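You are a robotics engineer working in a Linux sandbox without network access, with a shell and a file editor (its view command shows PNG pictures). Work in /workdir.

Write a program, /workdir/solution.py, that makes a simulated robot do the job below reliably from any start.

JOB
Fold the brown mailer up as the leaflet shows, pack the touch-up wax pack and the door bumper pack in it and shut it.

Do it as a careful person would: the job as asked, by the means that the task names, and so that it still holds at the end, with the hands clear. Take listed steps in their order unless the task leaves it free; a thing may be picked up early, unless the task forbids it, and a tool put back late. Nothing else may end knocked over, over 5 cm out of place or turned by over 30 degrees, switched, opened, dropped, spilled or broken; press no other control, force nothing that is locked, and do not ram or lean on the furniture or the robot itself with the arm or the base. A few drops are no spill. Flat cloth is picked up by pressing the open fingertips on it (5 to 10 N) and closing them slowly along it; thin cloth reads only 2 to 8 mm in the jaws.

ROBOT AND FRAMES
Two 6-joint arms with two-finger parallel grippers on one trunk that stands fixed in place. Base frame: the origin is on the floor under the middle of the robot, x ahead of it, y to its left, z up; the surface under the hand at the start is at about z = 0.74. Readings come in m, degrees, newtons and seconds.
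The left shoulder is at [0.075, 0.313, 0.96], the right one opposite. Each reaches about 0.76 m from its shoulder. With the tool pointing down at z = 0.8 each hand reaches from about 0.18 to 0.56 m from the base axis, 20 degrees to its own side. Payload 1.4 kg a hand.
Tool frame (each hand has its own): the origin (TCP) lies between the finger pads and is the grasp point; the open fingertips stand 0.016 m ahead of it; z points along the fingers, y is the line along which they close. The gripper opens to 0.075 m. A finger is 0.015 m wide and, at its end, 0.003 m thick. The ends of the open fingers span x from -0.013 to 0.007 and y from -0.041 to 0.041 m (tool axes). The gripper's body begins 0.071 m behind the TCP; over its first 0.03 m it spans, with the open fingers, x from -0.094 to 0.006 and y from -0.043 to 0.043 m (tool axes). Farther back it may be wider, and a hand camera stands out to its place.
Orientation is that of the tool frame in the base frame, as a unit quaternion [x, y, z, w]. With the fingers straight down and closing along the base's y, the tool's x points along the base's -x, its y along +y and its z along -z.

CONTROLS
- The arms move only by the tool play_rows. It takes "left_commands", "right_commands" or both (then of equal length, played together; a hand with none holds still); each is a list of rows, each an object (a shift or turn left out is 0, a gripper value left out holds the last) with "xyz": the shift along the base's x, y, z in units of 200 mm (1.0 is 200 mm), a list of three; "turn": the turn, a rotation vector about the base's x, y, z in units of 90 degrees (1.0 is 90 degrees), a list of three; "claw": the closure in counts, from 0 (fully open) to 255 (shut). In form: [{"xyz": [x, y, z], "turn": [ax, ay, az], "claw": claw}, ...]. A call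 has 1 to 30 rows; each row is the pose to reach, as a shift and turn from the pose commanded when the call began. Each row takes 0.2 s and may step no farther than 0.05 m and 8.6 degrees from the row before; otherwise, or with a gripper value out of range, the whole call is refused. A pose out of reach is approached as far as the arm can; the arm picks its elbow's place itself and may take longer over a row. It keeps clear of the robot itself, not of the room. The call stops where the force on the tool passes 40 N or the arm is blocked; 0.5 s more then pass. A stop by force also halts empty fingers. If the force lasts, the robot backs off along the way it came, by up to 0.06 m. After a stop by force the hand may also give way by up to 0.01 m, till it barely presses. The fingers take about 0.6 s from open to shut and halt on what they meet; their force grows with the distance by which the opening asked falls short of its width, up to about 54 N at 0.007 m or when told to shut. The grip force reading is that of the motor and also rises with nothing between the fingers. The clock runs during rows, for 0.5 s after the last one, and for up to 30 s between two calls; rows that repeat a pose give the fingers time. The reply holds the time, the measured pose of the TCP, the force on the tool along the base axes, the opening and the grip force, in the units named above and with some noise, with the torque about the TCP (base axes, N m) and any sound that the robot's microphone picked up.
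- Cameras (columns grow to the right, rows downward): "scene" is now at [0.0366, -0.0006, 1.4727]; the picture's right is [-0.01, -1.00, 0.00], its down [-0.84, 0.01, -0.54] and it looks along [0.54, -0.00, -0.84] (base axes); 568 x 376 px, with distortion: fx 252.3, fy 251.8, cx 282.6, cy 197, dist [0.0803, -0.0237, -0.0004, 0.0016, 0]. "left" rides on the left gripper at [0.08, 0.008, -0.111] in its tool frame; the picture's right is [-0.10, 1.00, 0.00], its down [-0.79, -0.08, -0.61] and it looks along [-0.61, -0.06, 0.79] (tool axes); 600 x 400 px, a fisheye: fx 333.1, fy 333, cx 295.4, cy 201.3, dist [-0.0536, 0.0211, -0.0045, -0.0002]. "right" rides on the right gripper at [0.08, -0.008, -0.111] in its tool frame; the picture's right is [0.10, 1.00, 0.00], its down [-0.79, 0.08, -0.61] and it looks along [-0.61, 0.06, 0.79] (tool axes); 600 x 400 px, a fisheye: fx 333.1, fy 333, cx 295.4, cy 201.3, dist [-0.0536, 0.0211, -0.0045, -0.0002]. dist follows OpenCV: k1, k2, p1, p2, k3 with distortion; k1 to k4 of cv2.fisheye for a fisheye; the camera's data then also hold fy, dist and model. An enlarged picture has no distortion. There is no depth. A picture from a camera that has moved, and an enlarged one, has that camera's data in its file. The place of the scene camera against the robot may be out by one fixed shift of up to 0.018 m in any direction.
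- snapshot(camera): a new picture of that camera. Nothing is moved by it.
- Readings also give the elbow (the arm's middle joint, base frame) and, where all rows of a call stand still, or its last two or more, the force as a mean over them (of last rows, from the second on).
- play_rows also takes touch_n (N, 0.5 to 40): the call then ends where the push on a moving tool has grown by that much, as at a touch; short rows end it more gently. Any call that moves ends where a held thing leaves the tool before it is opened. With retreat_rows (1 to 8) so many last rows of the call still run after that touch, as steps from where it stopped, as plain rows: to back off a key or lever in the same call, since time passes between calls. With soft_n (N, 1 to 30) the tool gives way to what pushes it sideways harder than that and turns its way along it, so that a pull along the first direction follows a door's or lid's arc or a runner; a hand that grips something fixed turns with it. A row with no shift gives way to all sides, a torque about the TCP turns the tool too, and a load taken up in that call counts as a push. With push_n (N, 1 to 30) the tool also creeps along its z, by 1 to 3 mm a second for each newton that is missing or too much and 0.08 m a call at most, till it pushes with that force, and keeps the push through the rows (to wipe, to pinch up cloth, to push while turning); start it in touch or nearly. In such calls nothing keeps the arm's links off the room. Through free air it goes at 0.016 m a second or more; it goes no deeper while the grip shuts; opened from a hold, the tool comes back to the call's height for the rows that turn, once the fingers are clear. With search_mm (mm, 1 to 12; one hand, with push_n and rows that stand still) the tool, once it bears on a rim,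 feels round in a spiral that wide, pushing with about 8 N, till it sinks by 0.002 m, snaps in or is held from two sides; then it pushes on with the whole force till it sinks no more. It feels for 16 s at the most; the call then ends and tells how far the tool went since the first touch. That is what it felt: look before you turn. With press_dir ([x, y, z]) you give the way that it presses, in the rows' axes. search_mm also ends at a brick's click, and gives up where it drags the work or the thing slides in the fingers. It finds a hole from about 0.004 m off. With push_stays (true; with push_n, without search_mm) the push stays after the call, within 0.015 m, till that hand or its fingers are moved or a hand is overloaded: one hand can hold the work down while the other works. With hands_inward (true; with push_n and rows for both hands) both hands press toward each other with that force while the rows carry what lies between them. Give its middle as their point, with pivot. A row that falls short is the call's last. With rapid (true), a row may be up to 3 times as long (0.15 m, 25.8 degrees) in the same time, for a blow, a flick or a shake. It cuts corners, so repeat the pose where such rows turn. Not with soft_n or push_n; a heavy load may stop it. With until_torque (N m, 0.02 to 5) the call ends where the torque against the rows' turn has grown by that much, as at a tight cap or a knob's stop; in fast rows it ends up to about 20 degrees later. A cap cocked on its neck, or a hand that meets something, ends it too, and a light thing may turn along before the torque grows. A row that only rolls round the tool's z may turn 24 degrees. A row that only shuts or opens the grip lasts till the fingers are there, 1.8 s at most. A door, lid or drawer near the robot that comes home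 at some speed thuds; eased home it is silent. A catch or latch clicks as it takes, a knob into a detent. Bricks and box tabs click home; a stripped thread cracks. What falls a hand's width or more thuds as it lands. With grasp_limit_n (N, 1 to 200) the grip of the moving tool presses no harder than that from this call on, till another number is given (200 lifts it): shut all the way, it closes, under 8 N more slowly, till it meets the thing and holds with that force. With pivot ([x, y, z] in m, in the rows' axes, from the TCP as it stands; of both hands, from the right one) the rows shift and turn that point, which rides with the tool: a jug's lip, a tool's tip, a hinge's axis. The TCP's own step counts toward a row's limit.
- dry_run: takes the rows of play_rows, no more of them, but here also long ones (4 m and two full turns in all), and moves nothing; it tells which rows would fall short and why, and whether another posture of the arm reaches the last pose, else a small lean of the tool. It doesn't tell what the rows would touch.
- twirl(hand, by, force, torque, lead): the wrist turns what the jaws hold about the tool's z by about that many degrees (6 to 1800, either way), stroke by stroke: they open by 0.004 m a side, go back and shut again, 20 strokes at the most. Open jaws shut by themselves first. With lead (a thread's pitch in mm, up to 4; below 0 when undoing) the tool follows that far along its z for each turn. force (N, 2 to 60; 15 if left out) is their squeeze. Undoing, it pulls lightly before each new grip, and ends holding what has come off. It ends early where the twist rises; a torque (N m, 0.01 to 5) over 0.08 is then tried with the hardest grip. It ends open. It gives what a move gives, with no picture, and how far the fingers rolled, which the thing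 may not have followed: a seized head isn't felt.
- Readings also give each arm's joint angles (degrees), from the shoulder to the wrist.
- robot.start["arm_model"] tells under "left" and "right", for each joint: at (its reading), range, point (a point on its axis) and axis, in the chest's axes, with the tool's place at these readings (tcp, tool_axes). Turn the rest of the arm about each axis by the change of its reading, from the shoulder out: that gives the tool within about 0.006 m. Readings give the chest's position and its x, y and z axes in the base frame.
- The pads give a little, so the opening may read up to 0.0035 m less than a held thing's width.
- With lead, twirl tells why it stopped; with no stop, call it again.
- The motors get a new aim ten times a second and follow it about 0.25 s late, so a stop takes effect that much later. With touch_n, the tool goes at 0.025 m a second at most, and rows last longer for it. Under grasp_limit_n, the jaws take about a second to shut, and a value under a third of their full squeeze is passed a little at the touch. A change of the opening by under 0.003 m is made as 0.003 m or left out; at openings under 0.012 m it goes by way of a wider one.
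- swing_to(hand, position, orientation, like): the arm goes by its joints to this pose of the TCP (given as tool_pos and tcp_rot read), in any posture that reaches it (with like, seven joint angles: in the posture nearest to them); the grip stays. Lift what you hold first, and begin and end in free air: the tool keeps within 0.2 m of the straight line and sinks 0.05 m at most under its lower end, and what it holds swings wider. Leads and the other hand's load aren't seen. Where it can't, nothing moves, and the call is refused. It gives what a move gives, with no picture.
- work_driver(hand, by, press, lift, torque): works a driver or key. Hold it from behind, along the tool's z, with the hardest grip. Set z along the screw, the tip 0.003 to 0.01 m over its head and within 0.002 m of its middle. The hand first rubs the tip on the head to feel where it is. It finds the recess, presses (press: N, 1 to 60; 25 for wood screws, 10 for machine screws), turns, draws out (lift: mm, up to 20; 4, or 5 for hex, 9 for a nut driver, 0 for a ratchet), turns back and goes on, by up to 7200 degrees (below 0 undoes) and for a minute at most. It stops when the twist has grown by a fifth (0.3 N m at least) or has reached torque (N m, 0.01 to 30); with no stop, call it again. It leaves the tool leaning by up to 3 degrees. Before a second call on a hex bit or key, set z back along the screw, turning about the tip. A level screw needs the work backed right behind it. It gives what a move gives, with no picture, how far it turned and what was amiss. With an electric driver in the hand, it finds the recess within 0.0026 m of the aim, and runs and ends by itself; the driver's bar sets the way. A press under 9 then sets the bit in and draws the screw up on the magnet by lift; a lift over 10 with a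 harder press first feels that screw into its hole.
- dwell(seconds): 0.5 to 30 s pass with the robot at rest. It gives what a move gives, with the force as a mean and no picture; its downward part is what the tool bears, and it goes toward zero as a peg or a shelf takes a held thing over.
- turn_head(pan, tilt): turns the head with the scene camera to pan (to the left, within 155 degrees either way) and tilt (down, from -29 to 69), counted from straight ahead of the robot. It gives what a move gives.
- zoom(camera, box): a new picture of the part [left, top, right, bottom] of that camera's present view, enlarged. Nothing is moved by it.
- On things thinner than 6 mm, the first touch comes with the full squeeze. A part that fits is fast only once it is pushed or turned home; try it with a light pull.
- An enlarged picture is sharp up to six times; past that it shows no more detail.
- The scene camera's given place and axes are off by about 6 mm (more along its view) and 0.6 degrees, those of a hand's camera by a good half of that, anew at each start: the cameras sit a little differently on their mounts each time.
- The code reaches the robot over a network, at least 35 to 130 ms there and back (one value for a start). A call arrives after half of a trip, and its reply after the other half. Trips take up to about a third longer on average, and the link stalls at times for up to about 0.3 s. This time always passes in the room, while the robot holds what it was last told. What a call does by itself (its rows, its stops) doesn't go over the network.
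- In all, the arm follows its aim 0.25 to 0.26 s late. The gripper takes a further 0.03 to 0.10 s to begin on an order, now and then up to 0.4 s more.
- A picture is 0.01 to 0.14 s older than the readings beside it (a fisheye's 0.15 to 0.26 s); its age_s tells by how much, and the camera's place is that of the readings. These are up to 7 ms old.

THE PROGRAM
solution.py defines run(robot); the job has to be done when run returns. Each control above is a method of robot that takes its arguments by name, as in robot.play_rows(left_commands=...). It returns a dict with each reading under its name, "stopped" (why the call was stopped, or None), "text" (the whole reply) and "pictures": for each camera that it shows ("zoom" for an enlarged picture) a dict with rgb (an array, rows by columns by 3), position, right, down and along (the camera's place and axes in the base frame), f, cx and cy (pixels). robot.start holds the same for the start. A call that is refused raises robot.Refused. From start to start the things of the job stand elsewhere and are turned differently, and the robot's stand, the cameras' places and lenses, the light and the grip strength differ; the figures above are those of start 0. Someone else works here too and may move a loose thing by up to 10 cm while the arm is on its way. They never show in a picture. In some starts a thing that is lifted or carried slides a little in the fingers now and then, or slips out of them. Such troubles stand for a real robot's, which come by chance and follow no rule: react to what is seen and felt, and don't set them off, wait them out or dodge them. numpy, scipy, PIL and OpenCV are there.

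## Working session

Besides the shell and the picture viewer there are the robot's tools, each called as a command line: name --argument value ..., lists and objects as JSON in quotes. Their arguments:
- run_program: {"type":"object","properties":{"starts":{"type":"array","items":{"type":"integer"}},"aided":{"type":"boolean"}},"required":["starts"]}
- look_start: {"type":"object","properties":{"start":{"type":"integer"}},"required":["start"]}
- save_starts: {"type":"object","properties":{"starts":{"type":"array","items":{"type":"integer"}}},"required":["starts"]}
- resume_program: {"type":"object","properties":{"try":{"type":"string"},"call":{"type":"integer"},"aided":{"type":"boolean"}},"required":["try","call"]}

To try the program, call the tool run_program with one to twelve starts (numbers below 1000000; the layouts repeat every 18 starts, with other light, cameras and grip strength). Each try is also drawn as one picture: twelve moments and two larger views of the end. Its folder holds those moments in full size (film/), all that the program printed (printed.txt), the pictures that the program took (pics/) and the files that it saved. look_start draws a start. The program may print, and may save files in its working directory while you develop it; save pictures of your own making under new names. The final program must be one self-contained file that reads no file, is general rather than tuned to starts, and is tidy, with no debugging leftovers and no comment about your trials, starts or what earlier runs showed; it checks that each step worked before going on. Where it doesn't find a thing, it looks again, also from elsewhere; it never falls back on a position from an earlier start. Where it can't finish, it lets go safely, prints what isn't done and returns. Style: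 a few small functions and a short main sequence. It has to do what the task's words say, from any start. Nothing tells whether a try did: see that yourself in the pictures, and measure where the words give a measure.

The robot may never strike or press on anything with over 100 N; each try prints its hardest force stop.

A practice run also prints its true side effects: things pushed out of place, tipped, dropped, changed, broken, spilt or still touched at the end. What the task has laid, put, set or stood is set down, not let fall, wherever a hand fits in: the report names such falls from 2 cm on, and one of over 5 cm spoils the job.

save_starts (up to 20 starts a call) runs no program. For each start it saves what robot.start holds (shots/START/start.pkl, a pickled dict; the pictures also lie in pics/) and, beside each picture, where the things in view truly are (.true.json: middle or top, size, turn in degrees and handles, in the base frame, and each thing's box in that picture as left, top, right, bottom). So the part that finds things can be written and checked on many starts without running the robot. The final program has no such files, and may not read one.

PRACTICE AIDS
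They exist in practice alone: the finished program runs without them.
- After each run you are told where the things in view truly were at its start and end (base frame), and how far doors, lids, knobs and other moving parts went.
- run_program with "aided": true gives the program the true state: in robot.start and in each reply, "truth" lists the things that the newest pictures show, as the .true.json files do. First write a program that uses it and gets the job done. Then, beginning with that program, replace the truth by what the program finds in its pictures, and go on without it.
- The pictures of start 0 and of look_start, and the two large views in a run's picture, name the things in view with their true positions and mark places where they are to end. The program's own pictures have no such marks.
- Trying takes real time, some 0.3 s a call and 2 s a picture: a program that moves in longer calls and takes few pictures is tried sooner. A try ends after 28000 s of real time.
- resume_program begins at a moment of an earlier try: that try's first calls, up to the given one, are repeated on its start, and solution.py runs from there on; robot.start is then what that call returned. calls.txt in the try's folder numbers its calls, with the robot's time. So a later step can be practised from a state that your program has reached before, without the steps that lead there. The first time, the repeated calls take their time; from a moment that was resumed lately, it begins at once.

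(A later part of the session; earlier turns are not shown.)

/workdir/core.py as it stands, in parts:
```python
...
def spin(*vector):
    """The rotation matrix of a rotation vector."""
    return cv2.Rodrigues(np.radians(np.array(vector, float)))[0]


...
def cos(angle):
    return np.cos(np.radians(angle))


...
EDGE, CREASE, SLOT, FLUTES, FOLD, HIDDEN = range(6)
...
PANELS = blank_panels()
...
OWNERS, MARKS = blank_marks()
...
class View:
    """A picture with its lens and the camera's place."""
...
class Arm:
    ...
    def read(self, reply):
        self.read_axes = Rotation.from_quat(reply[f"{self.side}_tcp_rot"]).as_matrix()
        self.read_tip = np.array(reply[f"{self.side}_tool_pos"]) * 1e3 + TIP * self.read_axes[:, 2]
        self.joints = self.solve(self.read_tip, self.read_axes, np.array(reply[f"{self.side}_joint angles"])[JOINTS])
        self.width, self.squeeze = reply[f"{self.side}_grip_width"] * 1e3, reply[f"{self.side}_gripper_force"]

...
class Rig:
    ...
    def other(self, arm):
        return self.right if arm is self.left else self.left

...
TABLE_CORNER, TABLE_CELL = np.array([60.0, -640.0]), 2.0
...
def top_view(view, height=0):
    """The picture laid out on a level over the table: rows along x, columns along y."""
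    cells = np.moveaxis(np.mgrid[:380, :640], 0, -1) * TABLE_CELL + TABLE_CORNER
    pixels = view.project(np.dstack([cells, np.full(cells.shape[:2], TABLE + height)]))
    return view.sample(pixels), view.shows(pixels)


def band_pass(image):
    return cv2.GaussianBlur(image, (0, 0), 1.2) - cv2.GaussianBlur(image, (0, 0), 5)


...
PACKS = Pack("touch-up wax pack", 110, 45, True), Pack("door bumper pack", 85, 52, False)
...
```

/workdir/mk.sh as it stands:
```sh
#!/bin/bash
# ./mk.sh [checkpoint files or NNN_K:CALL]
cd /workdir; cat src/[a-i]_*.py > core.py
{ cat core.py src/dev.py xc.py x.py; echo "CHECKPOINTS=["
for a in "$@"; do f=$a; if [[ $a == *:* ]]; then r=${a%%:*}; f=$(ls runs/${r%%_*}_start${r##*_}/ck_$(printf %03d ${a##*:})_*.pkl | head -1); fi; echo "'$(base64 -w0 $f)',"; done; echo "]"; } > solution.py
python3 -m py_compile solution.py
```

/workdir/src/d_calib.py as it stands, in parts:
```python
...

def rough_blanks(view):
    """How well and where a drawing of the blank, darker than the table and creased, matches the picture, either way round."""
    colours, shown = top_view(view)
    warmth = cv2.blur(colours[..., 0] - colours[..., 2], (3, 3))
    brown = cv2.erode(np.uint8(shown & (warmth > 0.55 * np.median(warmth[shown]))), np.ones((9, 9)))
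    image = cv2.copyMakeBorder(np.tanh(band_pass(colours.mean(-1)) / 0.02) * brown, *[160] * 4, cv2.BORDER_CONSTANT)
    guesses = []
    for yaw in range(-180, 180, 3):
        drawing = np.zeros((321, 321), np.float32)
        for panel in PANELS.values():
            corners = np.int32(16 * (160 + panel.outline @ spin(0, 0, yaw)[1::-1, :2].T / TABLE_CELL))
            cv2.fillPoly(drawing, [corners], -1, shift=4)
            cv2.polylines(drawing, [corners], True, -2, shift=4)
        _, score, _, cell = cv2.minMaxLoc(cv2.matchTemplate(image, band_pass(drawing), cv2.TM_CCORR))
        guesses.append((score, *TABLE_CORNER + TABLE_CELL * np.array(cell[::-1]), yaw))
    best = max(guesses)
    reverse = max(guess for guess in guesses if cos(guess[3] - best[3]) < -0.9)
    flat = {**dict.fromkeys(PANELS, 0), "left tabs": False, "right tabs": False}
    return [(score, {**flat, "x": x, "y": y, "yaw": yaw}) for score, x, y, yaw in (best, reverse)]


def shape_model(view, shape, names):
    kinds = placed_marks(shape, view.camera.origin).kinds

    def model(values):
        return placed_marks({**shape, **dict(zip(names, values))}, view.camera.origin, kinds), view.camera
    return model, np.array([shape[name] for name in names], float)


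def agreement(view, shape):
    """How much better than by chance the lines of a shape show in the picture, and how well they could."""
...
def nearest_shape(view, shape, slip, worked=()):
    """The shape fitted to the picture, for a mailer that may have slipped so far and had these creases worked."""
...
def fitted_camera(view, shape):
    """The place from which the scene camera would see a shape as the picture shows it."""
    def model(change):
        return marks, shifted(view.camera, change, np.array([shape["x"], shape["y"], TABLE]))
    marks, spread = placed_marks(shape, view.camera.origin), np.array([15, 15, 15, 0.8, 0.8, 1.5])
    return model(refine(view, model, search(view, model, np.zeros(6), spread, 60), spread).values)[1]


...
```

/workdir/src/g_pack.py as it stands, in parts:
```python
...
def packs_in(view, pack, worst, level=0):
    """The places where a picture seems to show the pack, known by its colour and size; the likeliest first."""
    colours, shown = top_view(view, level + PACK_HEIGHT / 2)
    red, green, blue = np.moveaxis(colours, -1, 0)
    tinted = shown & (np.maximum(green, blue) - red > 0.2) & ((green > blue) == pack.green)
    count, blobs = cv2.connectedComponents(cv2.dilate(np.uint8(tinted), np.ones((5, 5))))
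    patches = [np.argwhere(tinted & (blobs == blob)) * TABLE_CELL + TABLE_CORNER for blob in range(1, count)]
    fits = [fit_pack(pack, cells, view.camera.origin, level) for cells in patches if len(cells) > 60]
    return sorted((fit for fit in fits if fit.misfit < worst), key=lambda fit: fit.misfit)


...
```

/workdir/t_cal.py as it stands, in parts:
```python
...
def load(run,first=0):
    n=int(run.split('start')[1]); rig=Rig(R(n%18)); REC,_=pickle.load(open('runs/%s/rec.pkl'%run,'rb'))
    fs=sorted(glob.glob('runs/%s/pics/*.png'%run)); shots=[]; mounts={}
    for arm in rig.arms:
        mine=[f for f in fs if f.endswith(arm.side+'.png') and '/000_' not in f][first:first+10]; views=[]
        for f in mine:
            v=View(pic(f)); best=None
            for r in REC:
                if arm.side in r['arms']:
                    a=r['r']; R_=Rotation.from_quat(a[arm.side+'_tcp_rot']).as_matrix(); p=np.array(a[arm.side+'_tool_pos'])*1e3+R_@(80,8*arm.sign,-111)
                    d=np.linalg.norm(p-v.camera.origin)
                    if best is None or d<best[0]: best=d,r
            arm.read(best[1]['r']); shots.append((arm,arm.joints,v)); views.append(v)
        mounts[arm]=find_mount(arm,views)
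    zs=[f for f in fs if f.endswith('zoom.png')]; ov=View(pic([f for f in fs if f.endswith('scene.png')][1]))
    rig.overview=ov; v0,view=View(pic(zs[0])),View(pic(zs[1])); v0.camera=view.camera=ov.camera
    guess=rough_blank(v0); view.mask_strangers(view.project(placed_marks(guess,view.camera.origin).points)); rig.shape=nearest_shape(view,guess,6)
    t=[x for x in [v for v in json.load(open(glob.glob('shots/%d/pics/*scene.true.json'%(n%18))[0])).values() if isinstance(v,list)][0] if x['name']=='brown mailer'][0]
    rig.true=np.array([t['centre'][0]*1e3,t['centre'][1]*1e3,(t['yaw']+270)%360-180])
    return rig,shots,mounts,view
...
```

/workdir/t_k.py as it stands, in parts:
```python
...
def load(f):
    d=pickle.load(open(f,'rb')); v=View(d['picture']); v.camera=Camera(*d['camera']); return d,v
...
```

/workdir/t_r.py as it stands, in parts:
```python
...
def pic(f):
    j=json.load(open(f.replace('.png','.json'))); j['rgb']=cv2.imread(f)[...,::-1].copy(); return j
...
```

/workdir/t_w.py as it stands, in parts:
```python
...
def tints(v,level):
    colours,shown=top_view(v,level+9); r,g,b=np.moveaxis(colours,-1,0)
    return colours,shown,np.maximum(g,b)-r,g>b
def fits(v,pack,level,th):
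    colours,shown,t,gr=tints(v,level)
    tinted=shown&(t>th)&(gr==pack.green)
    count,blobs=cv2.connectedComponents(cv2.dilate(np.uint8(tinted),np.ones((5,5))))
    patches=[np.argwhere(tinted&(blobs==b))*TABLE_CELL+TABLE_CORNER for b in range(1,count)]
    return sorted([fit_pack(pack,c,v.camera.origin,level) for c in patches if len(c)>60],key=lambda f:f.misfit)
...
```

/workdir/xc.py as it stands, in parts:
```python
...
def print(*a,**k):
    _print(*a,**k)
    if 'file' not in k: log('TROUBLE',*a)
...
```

```bash
cd /workdir; cat > t_x.py <<'E'
from t_w0 import *
def job(r):
    out=[]
    fs=sorted(glob.glob(r+'/pics/*.png'))
    hands=[f for f in fs if int(f.split('/')[-1].split('_')[0])>58 and 'zoom' not in f and 'scene' not in f]
    sel=[]
    for h in hands[-6:]:
        i=fs.index(h); sel+=[h]+([fs[i-1]] if 'zoom' in fs[i-1] else [])
    for f in sel:
        v=View(pic(f))
        colours,shown,t,gr=tints(v,0); med=np.median(t[shown])
        for pack in PACKS:
            s=''
            for th in .2,min(.2,med+.25),med+.15:
                x=fits(v,pack,0,th)
                s+='| %.2f '%th+('%4.0f %4.0f y%3d m%4.1f n%d '%(*x[0].middle[:2],x[0].yaw,x[0].misfit,len(x)) if x else '          none         ')
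            if s.count('none')<3: out.append('%-28s %s %s'%(f[5:].replace('start','').replace('/pics',''),pack.name[0],s))
    return out
with Pool(2) as p:
    for o in p.map(job,['runs/127_start%d'%n for n in (57,59,61,66,72)]+['runs/115_start51']): print('\n'.join(o))
E
sed '/^def job/,$d' t_w.py > t_w0.py; python3 t_x.py
```

```text
127_57/065_left.png          t | 0.20  419  259 y 44 m 2.0 n1 | 0.18  419  259 y 44 m 1.5 n1 | 0.08  419  260 y 44 m 1.1 n1 
127_57/065_left.png          d | 0.20           none         | 0.18           none         | 0.08  478  608 y154 m16.8 n2 
127_57/063_zoom.png          t | 0.20  401  282 y 40 m 2.5 n1 | 0.13  401  282 y 40 m 2.1 n1 | 0.03  401  282 y 42 m 1.5 n1 
127_57/063_zoom.png          d | 0.20           none         | 0.13           none         | 0.03  404  286 y 40 m 8.7 n1 
127_57/406_left.png          t | 0.20  408  358 y  0 m 1.7 n1 | 0.16  408  359 y  0 m 1.4 n1 | 0.06  408  359 y  0 m 0.7 n1 
127_57/406_left.png          d | 0.20           none         | 0.16  756  586 y170 m38.4 n1 | 0.06  750  581 y 88 m15.0 n2 
127_57/404_zoom.png          t | 0.20  395  371 y178 m 2.5 n1 | 0.13  395  370 y178 m 2.4 n1 | 0.03  395  370 y178 m 1.6 n1 
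127_57/404_zoom.png          d | 0.20           none         | 0.13           none         | 0.03  400  373 y  0 m10.2 n1 
127_57/425_left.png          t | 0.20  406  286 y120 m 1.2 n1 | 0.20  406  286 y120 m 1.2 n1 | 0.10  407  285 y120 m 1.0 n1 
127_57/425_left.png          d | 0.20           none         | 0.20           none         | 0.10  480 -328 y170 m36.9 n2 
127_57/423_zoom.png          t | 0.20  392  298 y118 m 2.8 n1 | 0.13  392  298 y118 m 1.8 n1 | 0.03  392  298 y118 m 1.4 n1 
127_57/423_zoom.png          d | 0.20           none         | 0.13           none         | 0.03  395  304 y120 m11.3 n1 
127_57/445_right.png         t | 0.20           none         | 0.12           none         | 0.02  782 -215 y120 m23.8 n5 
127_57/445_right.png         d | 0.20  461 -358 y 36 m 1.9 n1 | 0.12  461 -358 y 36 m 1.8 n1 | 0.02  461 -357 y 36 m 1.0 n5 
127_57/443_zoom.png          t | 0.20           none         | 0.12           none         | 0.02  461 -342 y 40 m18.1 n1 
127_57/443_zoom.png          d | 0.20  456 -339 y 38 m 1.5 n1 | 0.12  456 -338 y 38 m 1.4 n1 | 0.02  456 -338 y 38 m 1.4 n1 
127_59/497_left.png          t | 0.20           none         | 0.02  380  -15 y 80 m38.6 n1 | -0.08  749  562 y 86 m21.3 n3 
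127_59/495_zoom.png          t | 0.20           none         | -0.01  434   -3 y 90 m 2.9 n1 | -0.11  434   -2 y 90 m 1.8 n5 
127_59/495_zoom.png          d | 0.20  406 -381 y  0 m 2.2 n1 | -0.01  406 -381 y  0 m 1.1 n1 | -0.11  406 -381 y  0 m 1.1 n1 
127_59/500_left.png          t | 0.20           none         | 0.03           none         | -0.07  810  614 y100 m41.6 n1 
127_59/502_left.png          t | 0.20           none         | 0.03           none         | -0.07  378  -14 y 80 m29.3 n2 
127_59/505_right.png         t | 0.20           none         | -0.03  417   32 y 90 m23.5 n1 | -0.13  379 -368 y172 m11.0 n5 
127_59/505_right.png         d | 0.20  376 -365 y  0 m 7.3 n1 | -0.03  380 -368 y178 m 3.0 n1 | -0.13  380 -368 y178 m 2.7 n1 
127_59/507_right.png         t | 0.20           none         | -0.03           none         | -0.13  653 -600 y174 m 6.9 n5 
127_59/507_right.png         d | 0.20  387 -369 y176 m 2.9 n1 | -0.03  386 -369 y176 m 2.1 n1 | -0.13  386 -369 y176 m 1.5 n1 
127_59/509_right.png         t | 0.20           none         | -0.03  405   38 y 90 m21.6 n2 | -0.13  427   37 y 86 m 6.5 n2 
127_59/509_right.png         d | 0.20           none         | -0.03  413 -360 y 90 m25.3 n1 | -0.13  413 -360 y 90 m25.2 n1 
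127_61/069_right.png         t | 0.20           none         | 0.08  579  299 y  0 m51.9 n1 | -0.02  563  346 y116 m13.6 n2 
127_61/069_right.png         d | 0.20  543 -300 y 48 m 3.3 n1 | 0.08  542 -300 y 46 m 3.3 n1 | -0.02  542 -300 y 46 m 2.7 n3 
127_61/067_zoom.png          t | 0.20           none         | 0.01           none         | -0.09  534 -280 y 52 m 9.2 n1 
127_61/067_zoom.png          d | 0.20  535 -280 y 52 m 2.2 n1 | 0.01  535 -280 y 50 m 2.2 n1 | -0.09  535 -280 y 50 m 2.2 n1 
127_61/395_left.png          t | 0.20  517  393 y112 m 2.3 n1 | 0.07  517  393 y112 m 1.6 n1 | -0.03  517  393 y112 m 1.1 n1 
127_61/395_left.png          d | 0.20  304 -413 y  0 m50.3 n1 | 0.07  304 -415 y160 m46.2 n1 | -0.03  304 -416 y130 m43.1 n1 
127_61/393_zoom.png          t | 0.20  510  408 y112 m 3.2 n1 | 0.06  510  408 y114 m 2.2 n1 | -0.04  510  408 y114 m 1.5 n1 
127_61/415_right.png         d | 0.20  369 -368 y178 m 3.0 n1 | 0.10  369 -368 y176 m 2.8 n1 | -0.00  369 -368 y176 m 2.3 n1 
127_61/413_zoom.png          t | 0.20           none         | 0.02           none         | -0.08  364 -360 y  2 m14.0 n1 
127_61/413_zoom.png          d | 0.20  362 -352 y  0 m 2.2 n1 | 0.02  362 -352 y  0 m 2.1 n1 | -0.08  362 -352 y  0 m 2.1 n1 
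127_66/445_left.png          t | 0.20  458  395 y104 m 1.1 n1 | 0.17  457  395 y104 m 1.1 n1 | 0.07  457  395 y104 m 0.8 n1 
127_66/445_left.png          d | 0.20           none         | 0.17           none         | 0.07  706  -64 y132 m 9.7 n3 
127_66/443_zoom.png          t | 0.20  471  395 y108 m 2.1 n1 | 0.20  471  395 y108 m 2.1 n1 | 0.11  472  395 y108 m 1.6 n1 
127_66/443_zoom.png          d | 0.20           none         | 0.20           none         | 0.11  473  404 y110 m13.3 n1 
127_66/466_right.png         t | 0.20           none         | 0.11           none         | 0.01  498 -309 y 10 m18.5 n1 
127_66/466_right.png         d | 0.20  497 -308 y 12 m 3.3 n1 | 0.11  497 -308 y 12 m 3.3 n2 | 0.01  497 -309 y 12 m 3.1 n2 
127_66/464_zoom.png          d | 0.20  503 -315 y 10 m 1.5 n1 | 0.17  503 -315 y 10 m 1.5 n1 | 0.07  504 -315 y 10 m 1.5 n1 
127_72/417_left.png          t | 0.20  498  356 y 70 m 3.5 n1 | 0.04  499  356 y 70 m 3.2 n1 | -0.06  498  357 y 70 m 2.1 n2 
127_72/415_zoom.png          t | 0.20  473  362 y 70 m 3.8 n1 | 0.07  472  362 y 70 m 2.6 n1 | -0.03  473  362 y 70 m 2.3 n1 
127_72/437_right.png         t | 0.20           none         | 0.01           none         | -0.09  512 -322 y104 m11.4 n3 
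127_72/437_right.png         d | 0.20  509 -323 y106 m 1.5 n1 | 0.01  510 -323 y106 m 0.9 n1 | -0.09  510 -323 y106 m 0.9 n1 
127_72/435_zoom.png          t | 0.20           none         | 0.01           none         | -0.09  491 -314 y100 m17.1 n1 
127_72/435_zoom.png          d | 0.20  488 -309 y108 m 2.4 n1 | 0.01  488 -309 y108 m 2.2 n1 | -0.09  488 -309 y108 m 2.1 n1 
115_51/065_left.png          t | 0.20  452  301 y 54 m 4.6 n1 | 0.05  452  301 y 54 m 3.8 n1 | -0.05  452  301 y 54 m 3.3 n2 
115_51/063_zoom.png          t | 0.20  472  289 y 58 m 5.7 n1 | -0.01  469  287 y 56 m 2.6 n1 | -0.11  469  287 y 56 m 1.7 n1 
115_51/406_left.png          t | 0.20  367  372 y178 m 4.7 n1 | 0.03  366  372 y178 m 4.0 n1 | -0.07  367  372 y178 m 3.1 n5 
115_51/404_zoom.png          t | 0.20  384  360 y  0 m 5.9 n1 | -0.01  382  357 y  0 m 2.7 n1 | -0.11  382  357 y  0 m 1.7 n1 
115_51/426_right.png         t | 0.20           none         | 0.08           none         | -0.02  662 -154 y160 m22.2 n1 
115_51/426_right.png         d | 0.20  458 -432 y 14 m 3.0 n1 | 0.08  458 -432 y 14 m 2.5 n1 | -0.02  458 -432 y 14 m 2.3 n3 
115_51/424_zoom.png          t | 0.20           none         | -0.04           none         | -0.14  474 -445 y 20 m13.4 n1 
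115_51/424_zoom.png          d | 0.20  471 -440 y 16 m 2.4 n1 | -0.04  471 -440 y 16 m 2.0 n1 | -0.14  471 -440 y 16 m 1.7 n1 
```

```bash
cd /workdir; python3 - <<'E'
import re
p='src/g_pack.py'; s=open(p).read()
old="""    tinted = shown & (np.maximum(green, blue) - red > 0.2) & ((green > blue) == pack.green)
"""
new="""    tint = np.maximum(green, blue) - red
    tinted = shown & (tint > min(0.2, np.median(tint[shown]) + 0.25)) & ((green > blue) == pack.green)
"""
assert old in s; open(p,'w').write(s.replace(old,new))
E
./mk.sh; ls shots/14 shots/14/pics; python3 -c "
import json;d=json.load(open('shots/14/pics/000_scene.true.json'));print(str(d)[:900])"
cat > t_y.py <<'E'
from t_k import *
import glob,time
def truth(k):
    d=json.load(open(glob.glob('shots/%d/pics/*scene.true.json'%(k%18))[0]))
    d=d if isinstance(d,list) else d['things']
    m=[t for t in d if t['name']=='brown mailer'][0]
    return m['centre'][0]*1e3,m['centre'][1]*1e3,(m['yaw']+270)%360-180
def wides(r):
    fs=sorted(glob.glob(r+'/pics/*.png'))
    for i,f in enumerate(fs[:-1]):
        if 'scene' in f and '000_' not in f and 'zoom' in fs[i+1]:
            v=View(pic(fs[i+1])); v.camera=View(pic(f)).camera; yield fs[i+1],v
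E
```

```text
shots/14:
pics
start.pkl

shots/14/pics:
000_left.json
000_left.png
000_left.true.json
000_right.json
000_right.png
000_right.true.json
000_scene.json
000_scene.png
000_scene.true.json
{'time_s': 0.0, 'things': [{'name': 'brown mailer', 'centre': [0.293, 0.115, 0.741], 'size': [0.186, 0.113, 0.003], 'yaw': -106.0, 'tilt': 0, 'foot_top_z': [0.74, 0.743], 'box': [203, 184, 278, 235]}, {'name': 'touch-up wax pack', 'centre': [0.396, 0.398, 0.749], 'size': [0.11, 0.045, 0.018], 'yaw': -94.0, 'tilt': 0, 'foot_top_z': [0.74, 0.758], 'box': [122, 170, 167, 187]}, {'name': 'brown mailer inside', 'top': [0.297, 0.114, 0.743], 'size': [0.142, 0.086], 'yaw': -106.0}, {'name': 'door bumper pack', 'centre': [0.469, -0.27, 0.749], 'size': [0.085, 0.052, 0.018], 'yaw': -34.0, 'tilt': 0, 'foot_top_z': [0.74, 0.758], 'box': [352, 136, 380, 166]}, {'name': 'cabinet hinge carton', 'centre': [0.32, 0.88, 0.832], 'size': [0.172, 0.168, 0.025], 'yaw': 180.0, 'tilt': 0, 'foot_top_z': [0.82, 0.845]}, {'name': 'black bar pull', 'centre': [0.481, 0.8, 0.825], 'size': [0.156, 0.036, 0.011], 'yaw
```

```bash
cd /workdir; cat > t_z.py <<'E'
from t_y import *
def all_guesses(view):
    colours, shown = top_view(view)
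    warmth = cv2.blur(colours[..., 0] - colours[..., 2], (3, 3))
    brown = cv2.erode(np.uint8(shown & (warmth > 0.55 * np.median(warmth[shown]))), np.ones((9, 9)))
    image = cv2.copyMakeBorder(np.tanh(band_pass(colours.mean(-1)) / 0.02) * brown, *[160] * 4, cv2.BORDER_CONSTANT)
    guesses = []
    for yaw in range(-180, 180, 3):
        drawing = np.zeros((321, 321), np.float32)
        for panel in PANELS.values():
            corners = np.int32(16 * (160 + panel.outline @ spin(0, 0, yaw)[1::-1, :2].T / TABLE_CELL))
            cv2.fillPoly(drawing, [corners], -1, shift=4)
            cv2.polylines(drawing, [corners], True, -2, shift=4)
        _, score, _, cell = cv2.minMaxLoc(cv2.matchTemplate(image, band_pass(drawing), cv2.TM_CCORR))
        guesses.append((score, *TABLE_CORNER + TABLE_CELL * np.array(cell[::-1]), yaw))
    return np.array(guesses),image
if __name__=='__main__':
    print([tuple(round(x) for x in truth(k)) for k in range(18)])
    for f,v in wides('runs/127_start68'):
        g,im=all_guesses(v); print(f,truth(68)); print(g[np.argsort(-g[:,0])[:8]])
    cv2.imwrite('tmp/a.png',cv2.resize(np.uint8(127+127*im[160:-160,160:-160])[::-1,::-1],None,fx=2,fy=2))
E
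python3 t_z.py
```

```text
[(442, 86, -43), (370, 27, -50), (396, 117, 4), (319, -107, 3), (346, 18, 5), (371, 110, 20), (307, -71, -24), (441, 50, -8), (453, -100, -30), (270, 34, -22), (417, 57, 27), (404, -57, 36), (381, 55, -6), (360, -82, 10), (293, 115, -16), (444, -122, -3), (430, 34, -36), (351, -31, -32)]
runs/127_start68/pics/006_zoom.png (293.0, 115.0, -16.0)
[[ 603.9  374.   118.    75. ]
 [ 512.3  594.  -162.  -174. ]
 [ 511.1  594.  -164.  -177. ]
 [ 506.5  296.   120.   165. ]
 [ 478.2  296.   120.   -15. ]
 [ 441.6  594.  -250.  -180. ]
 [ 409.7  436.   -82.    84. ]
 [ 409.2  372.   118.  -105. ]]
runs/127_start68/pics/066_zoom.png (293.0, 115.0, -16.0)
[[ 606.4  376.   118.    75. ]
 [ 506.5  298.   120.   165. ]
 [ 494.7  596.  -162.  -174. ]
 [ 487.9  298.   120.   -15. ]
 [ 468.6  490.   140.   162. ]
 [ 455.4  596.  -164.  -177. ]
 [ 439.   376.   118.  -105. ]
 [ 414.2  438.   244.   -84. ]]
runs/127_start68/pics/125_zoom.png (293.0, 115.0, -16.0)
[[ 577.8  372.   118.    75. ]
 [ 503.7  294.   120.   165. ]
 [ 474.   590.  -162.  -174. ]
 [ 463.5  294.   118.   -15. ]
 [ 431.1  592.  -176.   177. ]
 [ 424.3  596.  -228.  -177. ]
 [ 418.1  592.  -234.  -180. ]
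 [ 417.8  480.   120.   162. ]]
```

View /workdir/tmp/a.png

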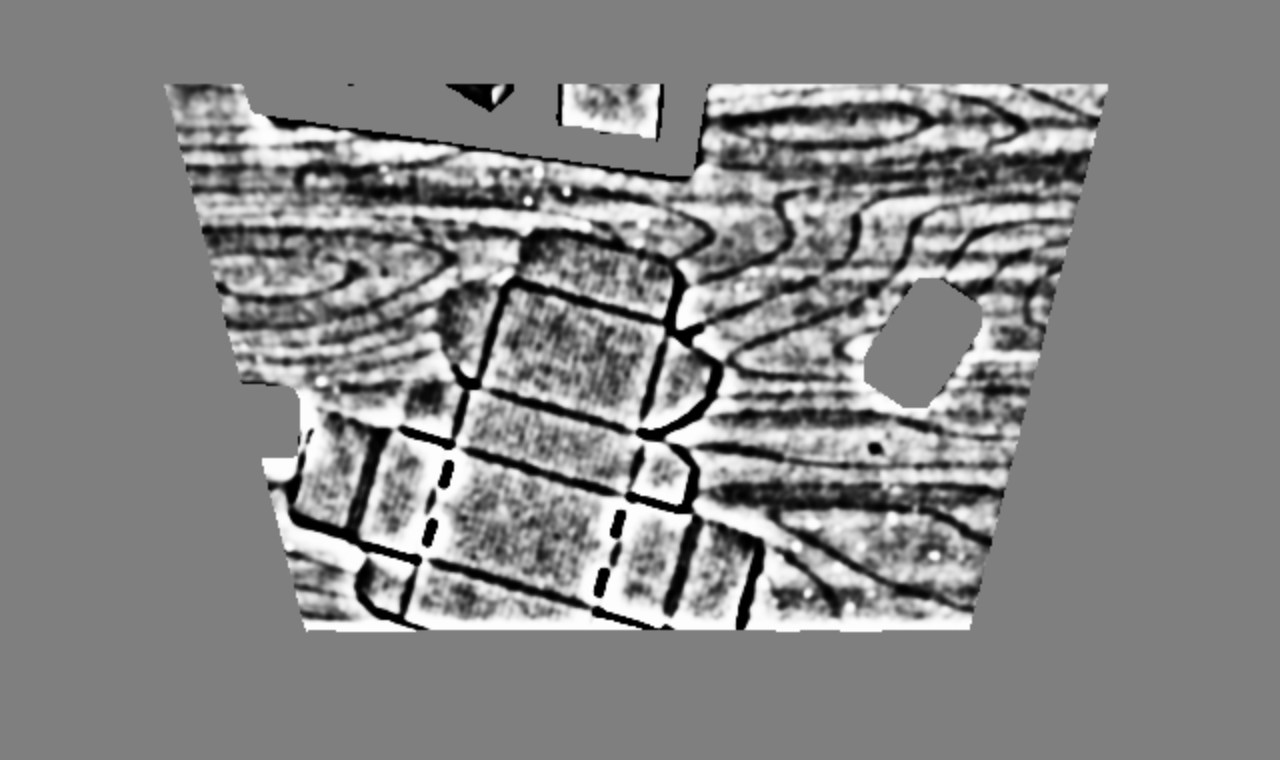

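```bash
cd /workdir; cat > t_aa.py <<'E'
from t_y import *
from multiprocessing import Pool
cv2.setNumThreads(1)
def bp(image,a=1.2,b=5): return cv2.GaussianBlur(image,(0,0),a)-cv2.GaussianBlur(image,(0,0),b)
def guesses(view,slots=True,heights=(0,),step=3,a=1.2,b=5,gain=0.02):
    ims=[]
    for h in heights:
        colours, shown = top_view(view,h)
        warmth = cv2.blur(colours[..., 0] - colours[..., 2], (3, 3))
        brown = cv2.erode(np.uint8(shown & (warmth > 0.55 * np.median(warmth[shown]))), np.ones((9, 9)))
        ims.append(cv2.copyMakeBorder(np.tanh(band_pass(colours.mean(-1)) / gain) * brown, *[160] * 4, cv2.BORDER_CONSTANT))
    out=[]
    for yaw in range(-180,180,step):
        drawing = np.zeros((321, 321), np.float32)
        def px(p): return np.int32(16 * (160 + np.array(p) @ spin(0, 0, yaw)[1::-1, :2].T / TABLE_CELL))
        for panel in PANELS.values():
            cv2.fillPoly(drawing, [px(panel.outline)], -1, shift=4)
            cv2.polylines(drawing, [px(panel.outline)], True, -2, shift=4)
        if slots:
            for u in 1,-1:
                for v in 1,-1: cv2.polylines(drawing,[px([(18*u,86.7*v),(41*u,86.7*v)])],False,-slots,2,shift=4)
        T=bp(drawing,a,b)
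        for h,image in zip(heights,ims):
            _, score, _, cell = cv2.minMaxLoc(cv2.matchTemplate(image, T, cv2.TM_CCORR))
            out.append((score, *TABLE_CORNER + TABLE_CELL * np.array(cell[::-1]), yaw,h))
    return np.array(out)
VAR=[dict(slots=0),dict(slots=4),dict(slots=8),dict(slots=4,a=2,b=6),dict(slots=4,heights=(-18,0,18))]
def job(r):
    k=int(r.split('start')[1]); t=truth(k); f,v=next(wides(r)); row=[]
    for kw in VAR:
        g=guesses(v,**kw); ok=(np.hypot(g[:,1]-t[0],g[:,2]-t[1])<40)&(cos(g[:,3]-t[2])>cos(8))
        near=(np.hypot(g[:,1]-t[0],g[:,2]-t[1])<40)&(cos(g[:,3]-t[2])>cos(20))
        row.append(g[ok,0].max()/g[~near,0].max() if ok.any() else 0)
    return r,row,g[ok][g[ok,0].argmax(),4] if ok.any() else None
if __name__=='__main__':
    rs=sorted(glob.glob('runs/127_*')+glob.glob('runs/115_*')+glob.glob('runs/109_*'))
    rows=[]
    with Pool(2) as p:
        for r,row,h in p.imap(job,rs): print(r,np.round(row,2).tolist(),h,flush=True); rows.append(row)
    np.set_printoptions(precision=2); print(np.min(rows,0),np.percentile(rows,15,axis=0),np.median(rows,0))
E
time python3 t_aa.py
```

```text
runs/109_start21 [1.31, 1.21, 1.16, 1.26, 1.21] 0.0
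runs/109_start22 [1.29, 1.18, 1.13, 1.23, 1.24] 18.0
runs/109_start23 [1.53, 1.33, 1.2, 1.41, 1.33] 0.0
runs/109_start24 [1.41, 1.27, 1.19, 1.33, 1.27] 0.0
runs/109_start26 [0.83, 0.92, 1.0, 0.88, 1.24] 18.0
runs/109_start27 [1.26, 1.15, 1.1, 1.23, 1.15] 0.0
runs/109_start29 [2.23, 1.59, 1.36, 1.74, 1.57] 18.0
runs/109_start30 [1.22, 1.12, 1.08, 1.18, 1.24] 18.0
runs/109_start32 [1.28, 1.16, 1.08, 1.21, 1.16] 18.0
runs/109_start34 [1.39, 1.26, 1.18, 1.31, 1.35] 18.0
runs/109_start37 [1.06, 1.04, 1.07, 1.13, 1.56] 18.0
runs/109_start38 [1.47, 1.3, 1.2, 1.32, 1.25] 0.0
runs/115_start40 [1.26, 1.13, 1.08, 1.18, 1.2] 18.0
runs/115_start43 [1.44, 1.3, 1.2, 1.36, 1.31] 18.0
runs/115_start44 [1.4, 1.33, 1.24, 1.28, 1.41] 18.0
runs/115_start45 [1.33, 1.24, 1.18, 1.32, 1.27] 18.0
runs/115_start46 [1.76, 1.41, 1.25, 1.49, 1.38] 18.0
runs/115_start47 [2.15, 1.68, 1.38, 1.82, 1.7] 18.0
runs/115_start49 [1.37, 1.17, 1.08, 1.22, 1.29] 18.0
runs/115_start51 [1.29, 1.18, 1.12, 1.22, 1.26] 18.0
runs/115_start52 [1.25, 1.13, 1.08, 1.16, 1.32] 18.0
runs/115_start53 [1.09, 1.1, 1.07, 1.15, 1.32] 18.0
runs/115_start54 [0.92, 1.02, 1.09, 1.06, 1.52] 18.0
runs/115_start56 [1.47, 1.33, 1.22, 1.4, 1.33] 0.0
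runs/127_start57 [1.4, 1.26, 1.17, 1.29, 1.18] 18.0
runs/127_start59 [1.76, 1.38, 1.22, 1.47, 1.46] 18.0
runs/127_start60 [1.52, 1.34, 1.24, 1.43, 1.34] 0.0
runs/127_start61 [1.36, 1.23, 1.15, 1.29, 1.29] 18.0
runs/127_start63 [1.27, 1.15, 1.1, 1.2, 1.25] 18.0
runs/127_start64 [1.66, 1.42, 1.27, 1.51, 1.3] 0.0
runs/127_start66 [1.31, 1.22, 1.16, 1.26, 1.27] 18.0
runs/127_start68 [0.79, 1.0, 1.0, 1.03, 1.13] 18.0
runs/127_start69 [1.34, 1.19, 1.13, 1.26, 1.25] 18.0
runs/127_start71 [0.99, 1.08, 1.09, 1.08, 1.31] 18.0
runs/127_start72 [1.54, 1.28, 1.18, 1.39, 1.36] 18.0
runs/127_start73 [1.16, 1.14, 1.14, 1.22, 1.5] 18.0
[0.79 0.92 1.   0.88 1.13] [1.11 1.1  1.08 1.16 1.22] [1.34 1.21 1.15 1.26 1.3 ]
real	1m40.369s
user	3m17.692s
sys	0m1.401s
```

```bash
cd /workdir; python3 - <<'E'
p='src/d_calib.py'; s=open(p).read()
a=s.index('def rough_blanks'); b=s.index('def shape_model')
new='''def blank_drawing(yaw, size):
    """The blank as a top view shows it: darker than the table, with darker creases and slots."""
    def cells(points):
        return [np.int32(16 * (160 + size * points[:, :2] @ spin(0, 0, yaw)[1::-1, :2].T / TABLE_CELL))]
    drawing = np.zeros((321, 321), np.float32)
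    for panel in PANELS.values():
        cv2.fillPoly(drawing, cells(panel.outline), -1, shift=4)
        cv2.polylines(drawing, cells(panel.outline), True, -2, shift=4)
    for point, half in zip(MARKS.points[MARKS.kinds == SLOT], MARKS.halves[MARKS.kinds == SLOT]):
        cv2.polylines(drawing, cells(np.array([point - half, point + half])), False, -2, 2, shift=4)
    return drawing


def rough_blanks(view):
    """How well and where a drawing of the blank matches the picture, at the few best turns."""
    colours, shown = top_view(view)
    warmth = cv2.blur(colours[..., 0] - colours[..., 2], (3, 3))
    brown = cv2.erode(np.uint8(shown & (warmth > 0.55 * np.median(warmth[shown]))), np.ones((9, 9)))
    image = cv2.copyMakeBorder(np.tanh(band_pass(colours.mean(-1)) / 0.02) * brown, *[160] * 4, cv2.BORDER_CONSTANT)
    matches, best = [], []
    for yaw, size in product(range(-180, 180, 3), (0.975, 1, 1.025)):
        _, score, _, cell = cv2.minMaxLoc(cv2.matchTemplate(image, band_pass(blank_drawing(yaw, size)), cv2.TM_CCORR))
        matches.append((score, *TABLE_CORNER + TABLE_CELL * np.array(cell[::-1]), yaw))
    for match in sorted(matches, reverse=True):
        if all(cos(match[3] - other[3]) < cos(10) for other in best):
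            best.append(match)
    flat = {**dict.fromkeys(PANELS, 0), "left tabs": False, "right tabs": False}
    return [(score, {**flat, "x": x, "y": y, "yaw": yaw}) for score, x, y, yaw in best[:4]]


'''
open(p,'w').write(s[:a]+new+s[b:])
E
./mk.sh; cat > t_ab.py <<'E'
from t_y import *
from multiprocessing import Pool
cv2.setNumThreads(1)
def job(r):
    k=int(r.split('start')[1]); t=truth(k); out=[]
    for f,wide in wides(r):
        t0=time.time(); row=[]
        for score,g in rough_blanks(wide):
            shape,ref=nearest_shape(wide,g,6),copy(wide); ref.camera=fitted_camera(wide,shape); a=agreement(ref,shape)[0]
            ok=np.hypot(g['x']-t[0],g['y']-t[1])<40 and cos(g['yaw']-t[2])>cos(6)
            row.append((score/100+a,score,a,ok))
        good=[x[0] for x in row if x[3]]; bad=[x[0] for x in row if not x[3]]
        out.append('%-14s margin %5.1f  '%(r[5:],max(good,default=-99)-max(bad))+' '.join('%s%4.0f/%5.1f'%('*' if x[3] else ' ',x[1],x[2]) for x in row)+'  %.0fs'%(time.time()-t0))
    return '\n'.join(out)
if __name__=='__main__':
    rs=sum([sorted(glob.glob('runs/%s_*'%a)) for a in sys.argv[1:]],[])
    with Pool(2) as p:
        for s in p.imap(job,rs): print(s,flush=True)
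E
time python3 t_ab.py 108 109 115 127
```

```text
108_start0     margin  17.4  *1470/ 21.2   933/  9.2   505/-33.2   479/-17.0  4s
108_start1     margin  14.1  *1156/ 21.8   765/ 11.6   475/-18.5   441/-20.1  4s
108_start10    margin  18.3  *1615/ 24.1  1132/ 10.7   552/-16.5   472/-20.8  5s
108_start11    margin  19.1  *1937/ 26.3  1301/ 13.5   500/-14.5   447/-30.9  4s
108_start13    margin  11.1  *1938/ 22.7  1396/ 17.0   491/-12.8   452/-22.3  4s
108_start15    margin  13.5  *1939/ 29.0  1497/ 19.8   585/-13.7   506/-10.6  4s
108_start16    margin  16.8  *1629/ 29.9  1239/ 17.0   492/-28.7   475/-25.4  4s
108_start17    margin  14.3  *1717/ 30.0  1267/ 20.2   553/-19.2   500/-35.0  4s
108_start2     margin  13.2  *1539/ 24.5  1290/ 13.8   588/-12.7   582/-13.2  4s
108_start7     margin  16.3  *1811/ 30.3  1409/ 18.0   522/-10.4   519/-17.3  4s
108_start8     margin  17.9  *1631/ 32.0  1159/ 18.8   478/-12.9   477/-28.4  5s
109_start21    margin   9.9  *1907/ 25.6  1502/ 19.7   428/-10.0   419/-29.1  5s
109_start22    margin  11.3  *1995/ 23.3  1510/ 16.8   499/-18.0   471/-18.5  5s
109_start23    margin  16.4  *1916/ 27.3  1327/ 16.7   490/-19.3   473/-15.0  5s
109_start24    margin   9.8  *1672/ 24.3  1235/ 19.0   426/-31.4   425/-17.5  5s
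109_start26    margin  18.5  *1497/ 36.2  1141/ 21.2   599/-32.1   541/ -8.1  5s
109_start27    margin   7.1  *1336/ 17.5  1121/ 12.5   443/-24.9   426/-30.1  5s
109_start29    margin  23.6  *1910/ 28.5  1115/ 12.8   468/-27.7   460/-30.6  5s
109_start30    margin  13.9  *2000/ 33.2  1555/ 23.7   535/-16.6   496/-19.3  4s
109_start32    margin  10.4  *1475/ 28.6  1198/ 20.9   554/-27.5   472/-30.6  5s
109_start34    margin  16.7  *1844/ 26.6  1324/ 15.1   513/-30.7   490/-32.7  4s
109_start37    margin  18.4  *1348/ 32.6   793/ 19.8   483/-30.4   431/-17.0  5s
109_start38    margin  13.9  *1358/ 24.0  1079/ 12.8   518/-15.8   517/-11.1  5s
115_start40    margin  11.8  *1806/ 28.7  1403/ 21.0   505/-12.5   472/-14.5  5s
115_start43    margin  19.3  *2063/ 23.8  1497/ 10.1   542/-16.5   468/-31.9  5s
115_start44    margin  17.4  *1675/ 20.4  1096/  8.8   628/-26.6   535/-11.3  5s
115_start45    margin   7.9  *1401/ 12.7  1039/  8.4   451/-24.4   405/-14.5  5s
115_start46    margin  21.5  *1924/ 25.5  1263/ 10.6   510/-14.7   498/-14.3  5s
115_start47    margin  24.4  *1973/ 28.3  1060/ 13.0   484/-11.8   481/-27.8  5s
115_start49    margin  10.0  *1724/ 19.3  1263/ 14.0   478/-33.2   473/-25.9  5s
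115_start51    margin  12.0  *1992/ 25.4  1477/ 18.5   496/-14.8   471/-10.2  5s
115_start52    margin  17.9  *1826/ 32.0  1323/ 19.0   478/-27.4   467/-26.7  5s
115_start53    margin  11.7  *1526/ 25.0  1154/ 17.0   571/-19.3   473/-34.2  5s
115_start54    margin  20.2  *1512/ 35.8   992/ 20.8   544/-29.7   510/-14.4  5s
115_start56    margin  18.1  *1657/ 34.8  1166/ 21.6   596/-10.7   486/-24.8  5s
127_start57    margin   8.6  *1872/ 25.0  1517/ 20.0   462/-15.9   451/-28.7  5s
127_start59    margin  23.3  *1960/ 37.8  1209/ 22.0   527/-14.7   482/-29.2  5s
127_start60    margin  11.0  *1763/ 15.9  1218/ 10.4   437/-31.1   428/-29.4  4s
127_start61    margin  17.1  *1858/ 33.3  1446/ 20.4   534/-15.2   509/-10.4  5s
127_start63    margin  11.3  *1611/ 28.4  1209/ 21.2   537/-29.0   443/-23.1  5s
127_start64    margin  17.3  *1793/ 23.4  1275/ 11.3   564/-27.4   481/ -6.2  5s
127_start66    margin  14.9  *2161/ 14.8  1658/  4.9   545/-19.6   536/-29.5  5s
127_start68    margin   8.8  *1199/ 28.5  1005/ 21.6   607/-26.5   512/-29.0  5s
127_start68    margin   9.1  *1217/ 28.7   991/ 21.9   608/-26.3   505/-29.6  4s
127_start68    margin   9.2  *1248/ 29.0  1022/ 22.1   569/-25.5   475/-29.2  4s
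127_start69    margin  12.4  *2048/ 28.2  1567/ 20.6   493/-17.1   489/-13.4  5s
127_start71    margin  15.1  *1550/ 35.7  1111/ 25.0   590/-19.7   519/-35.6  5s
127_start72    margin  19.0  *1589/ 30.8  1044/ 17.3   499/-30.3   478/-32.3  5s
127_start73    margin  20.7  *1454/ 36.8   885/ 21.8   438/-23.1   433/-28.8  4s
real	1m55.424s
user	3m44.786s
sys	0m2.918s
```

```bash
cd /workdir; ./mk.sh && cp core.py solution.py; mkdir -p old/v128; cp -r src core.py old/v128/; cat sm.sh
```

```text
#!/bin/bash
# ./sm.sh NNN: one line per start: repeated actions, troubles, outcome
for r in $(ls -d runs/$1_*); do echo "## ${r#runs/}: $(grep -E "^==|TROUBLE|GAVE|DONE|Error|passed its|blocked" $r/log.txt | sed -E 's/== //; s/\(the readings.*//; s/; the commanded.*//; s/a move was cut short.*//; s/play_rows stopped in row//; s/the force on the tool passed its limit at//; s/_(front_wall|back_wall|box|side|pack|lid)//' | tr '\n' ' ' | cut -c1-${W:-800})"; done
```

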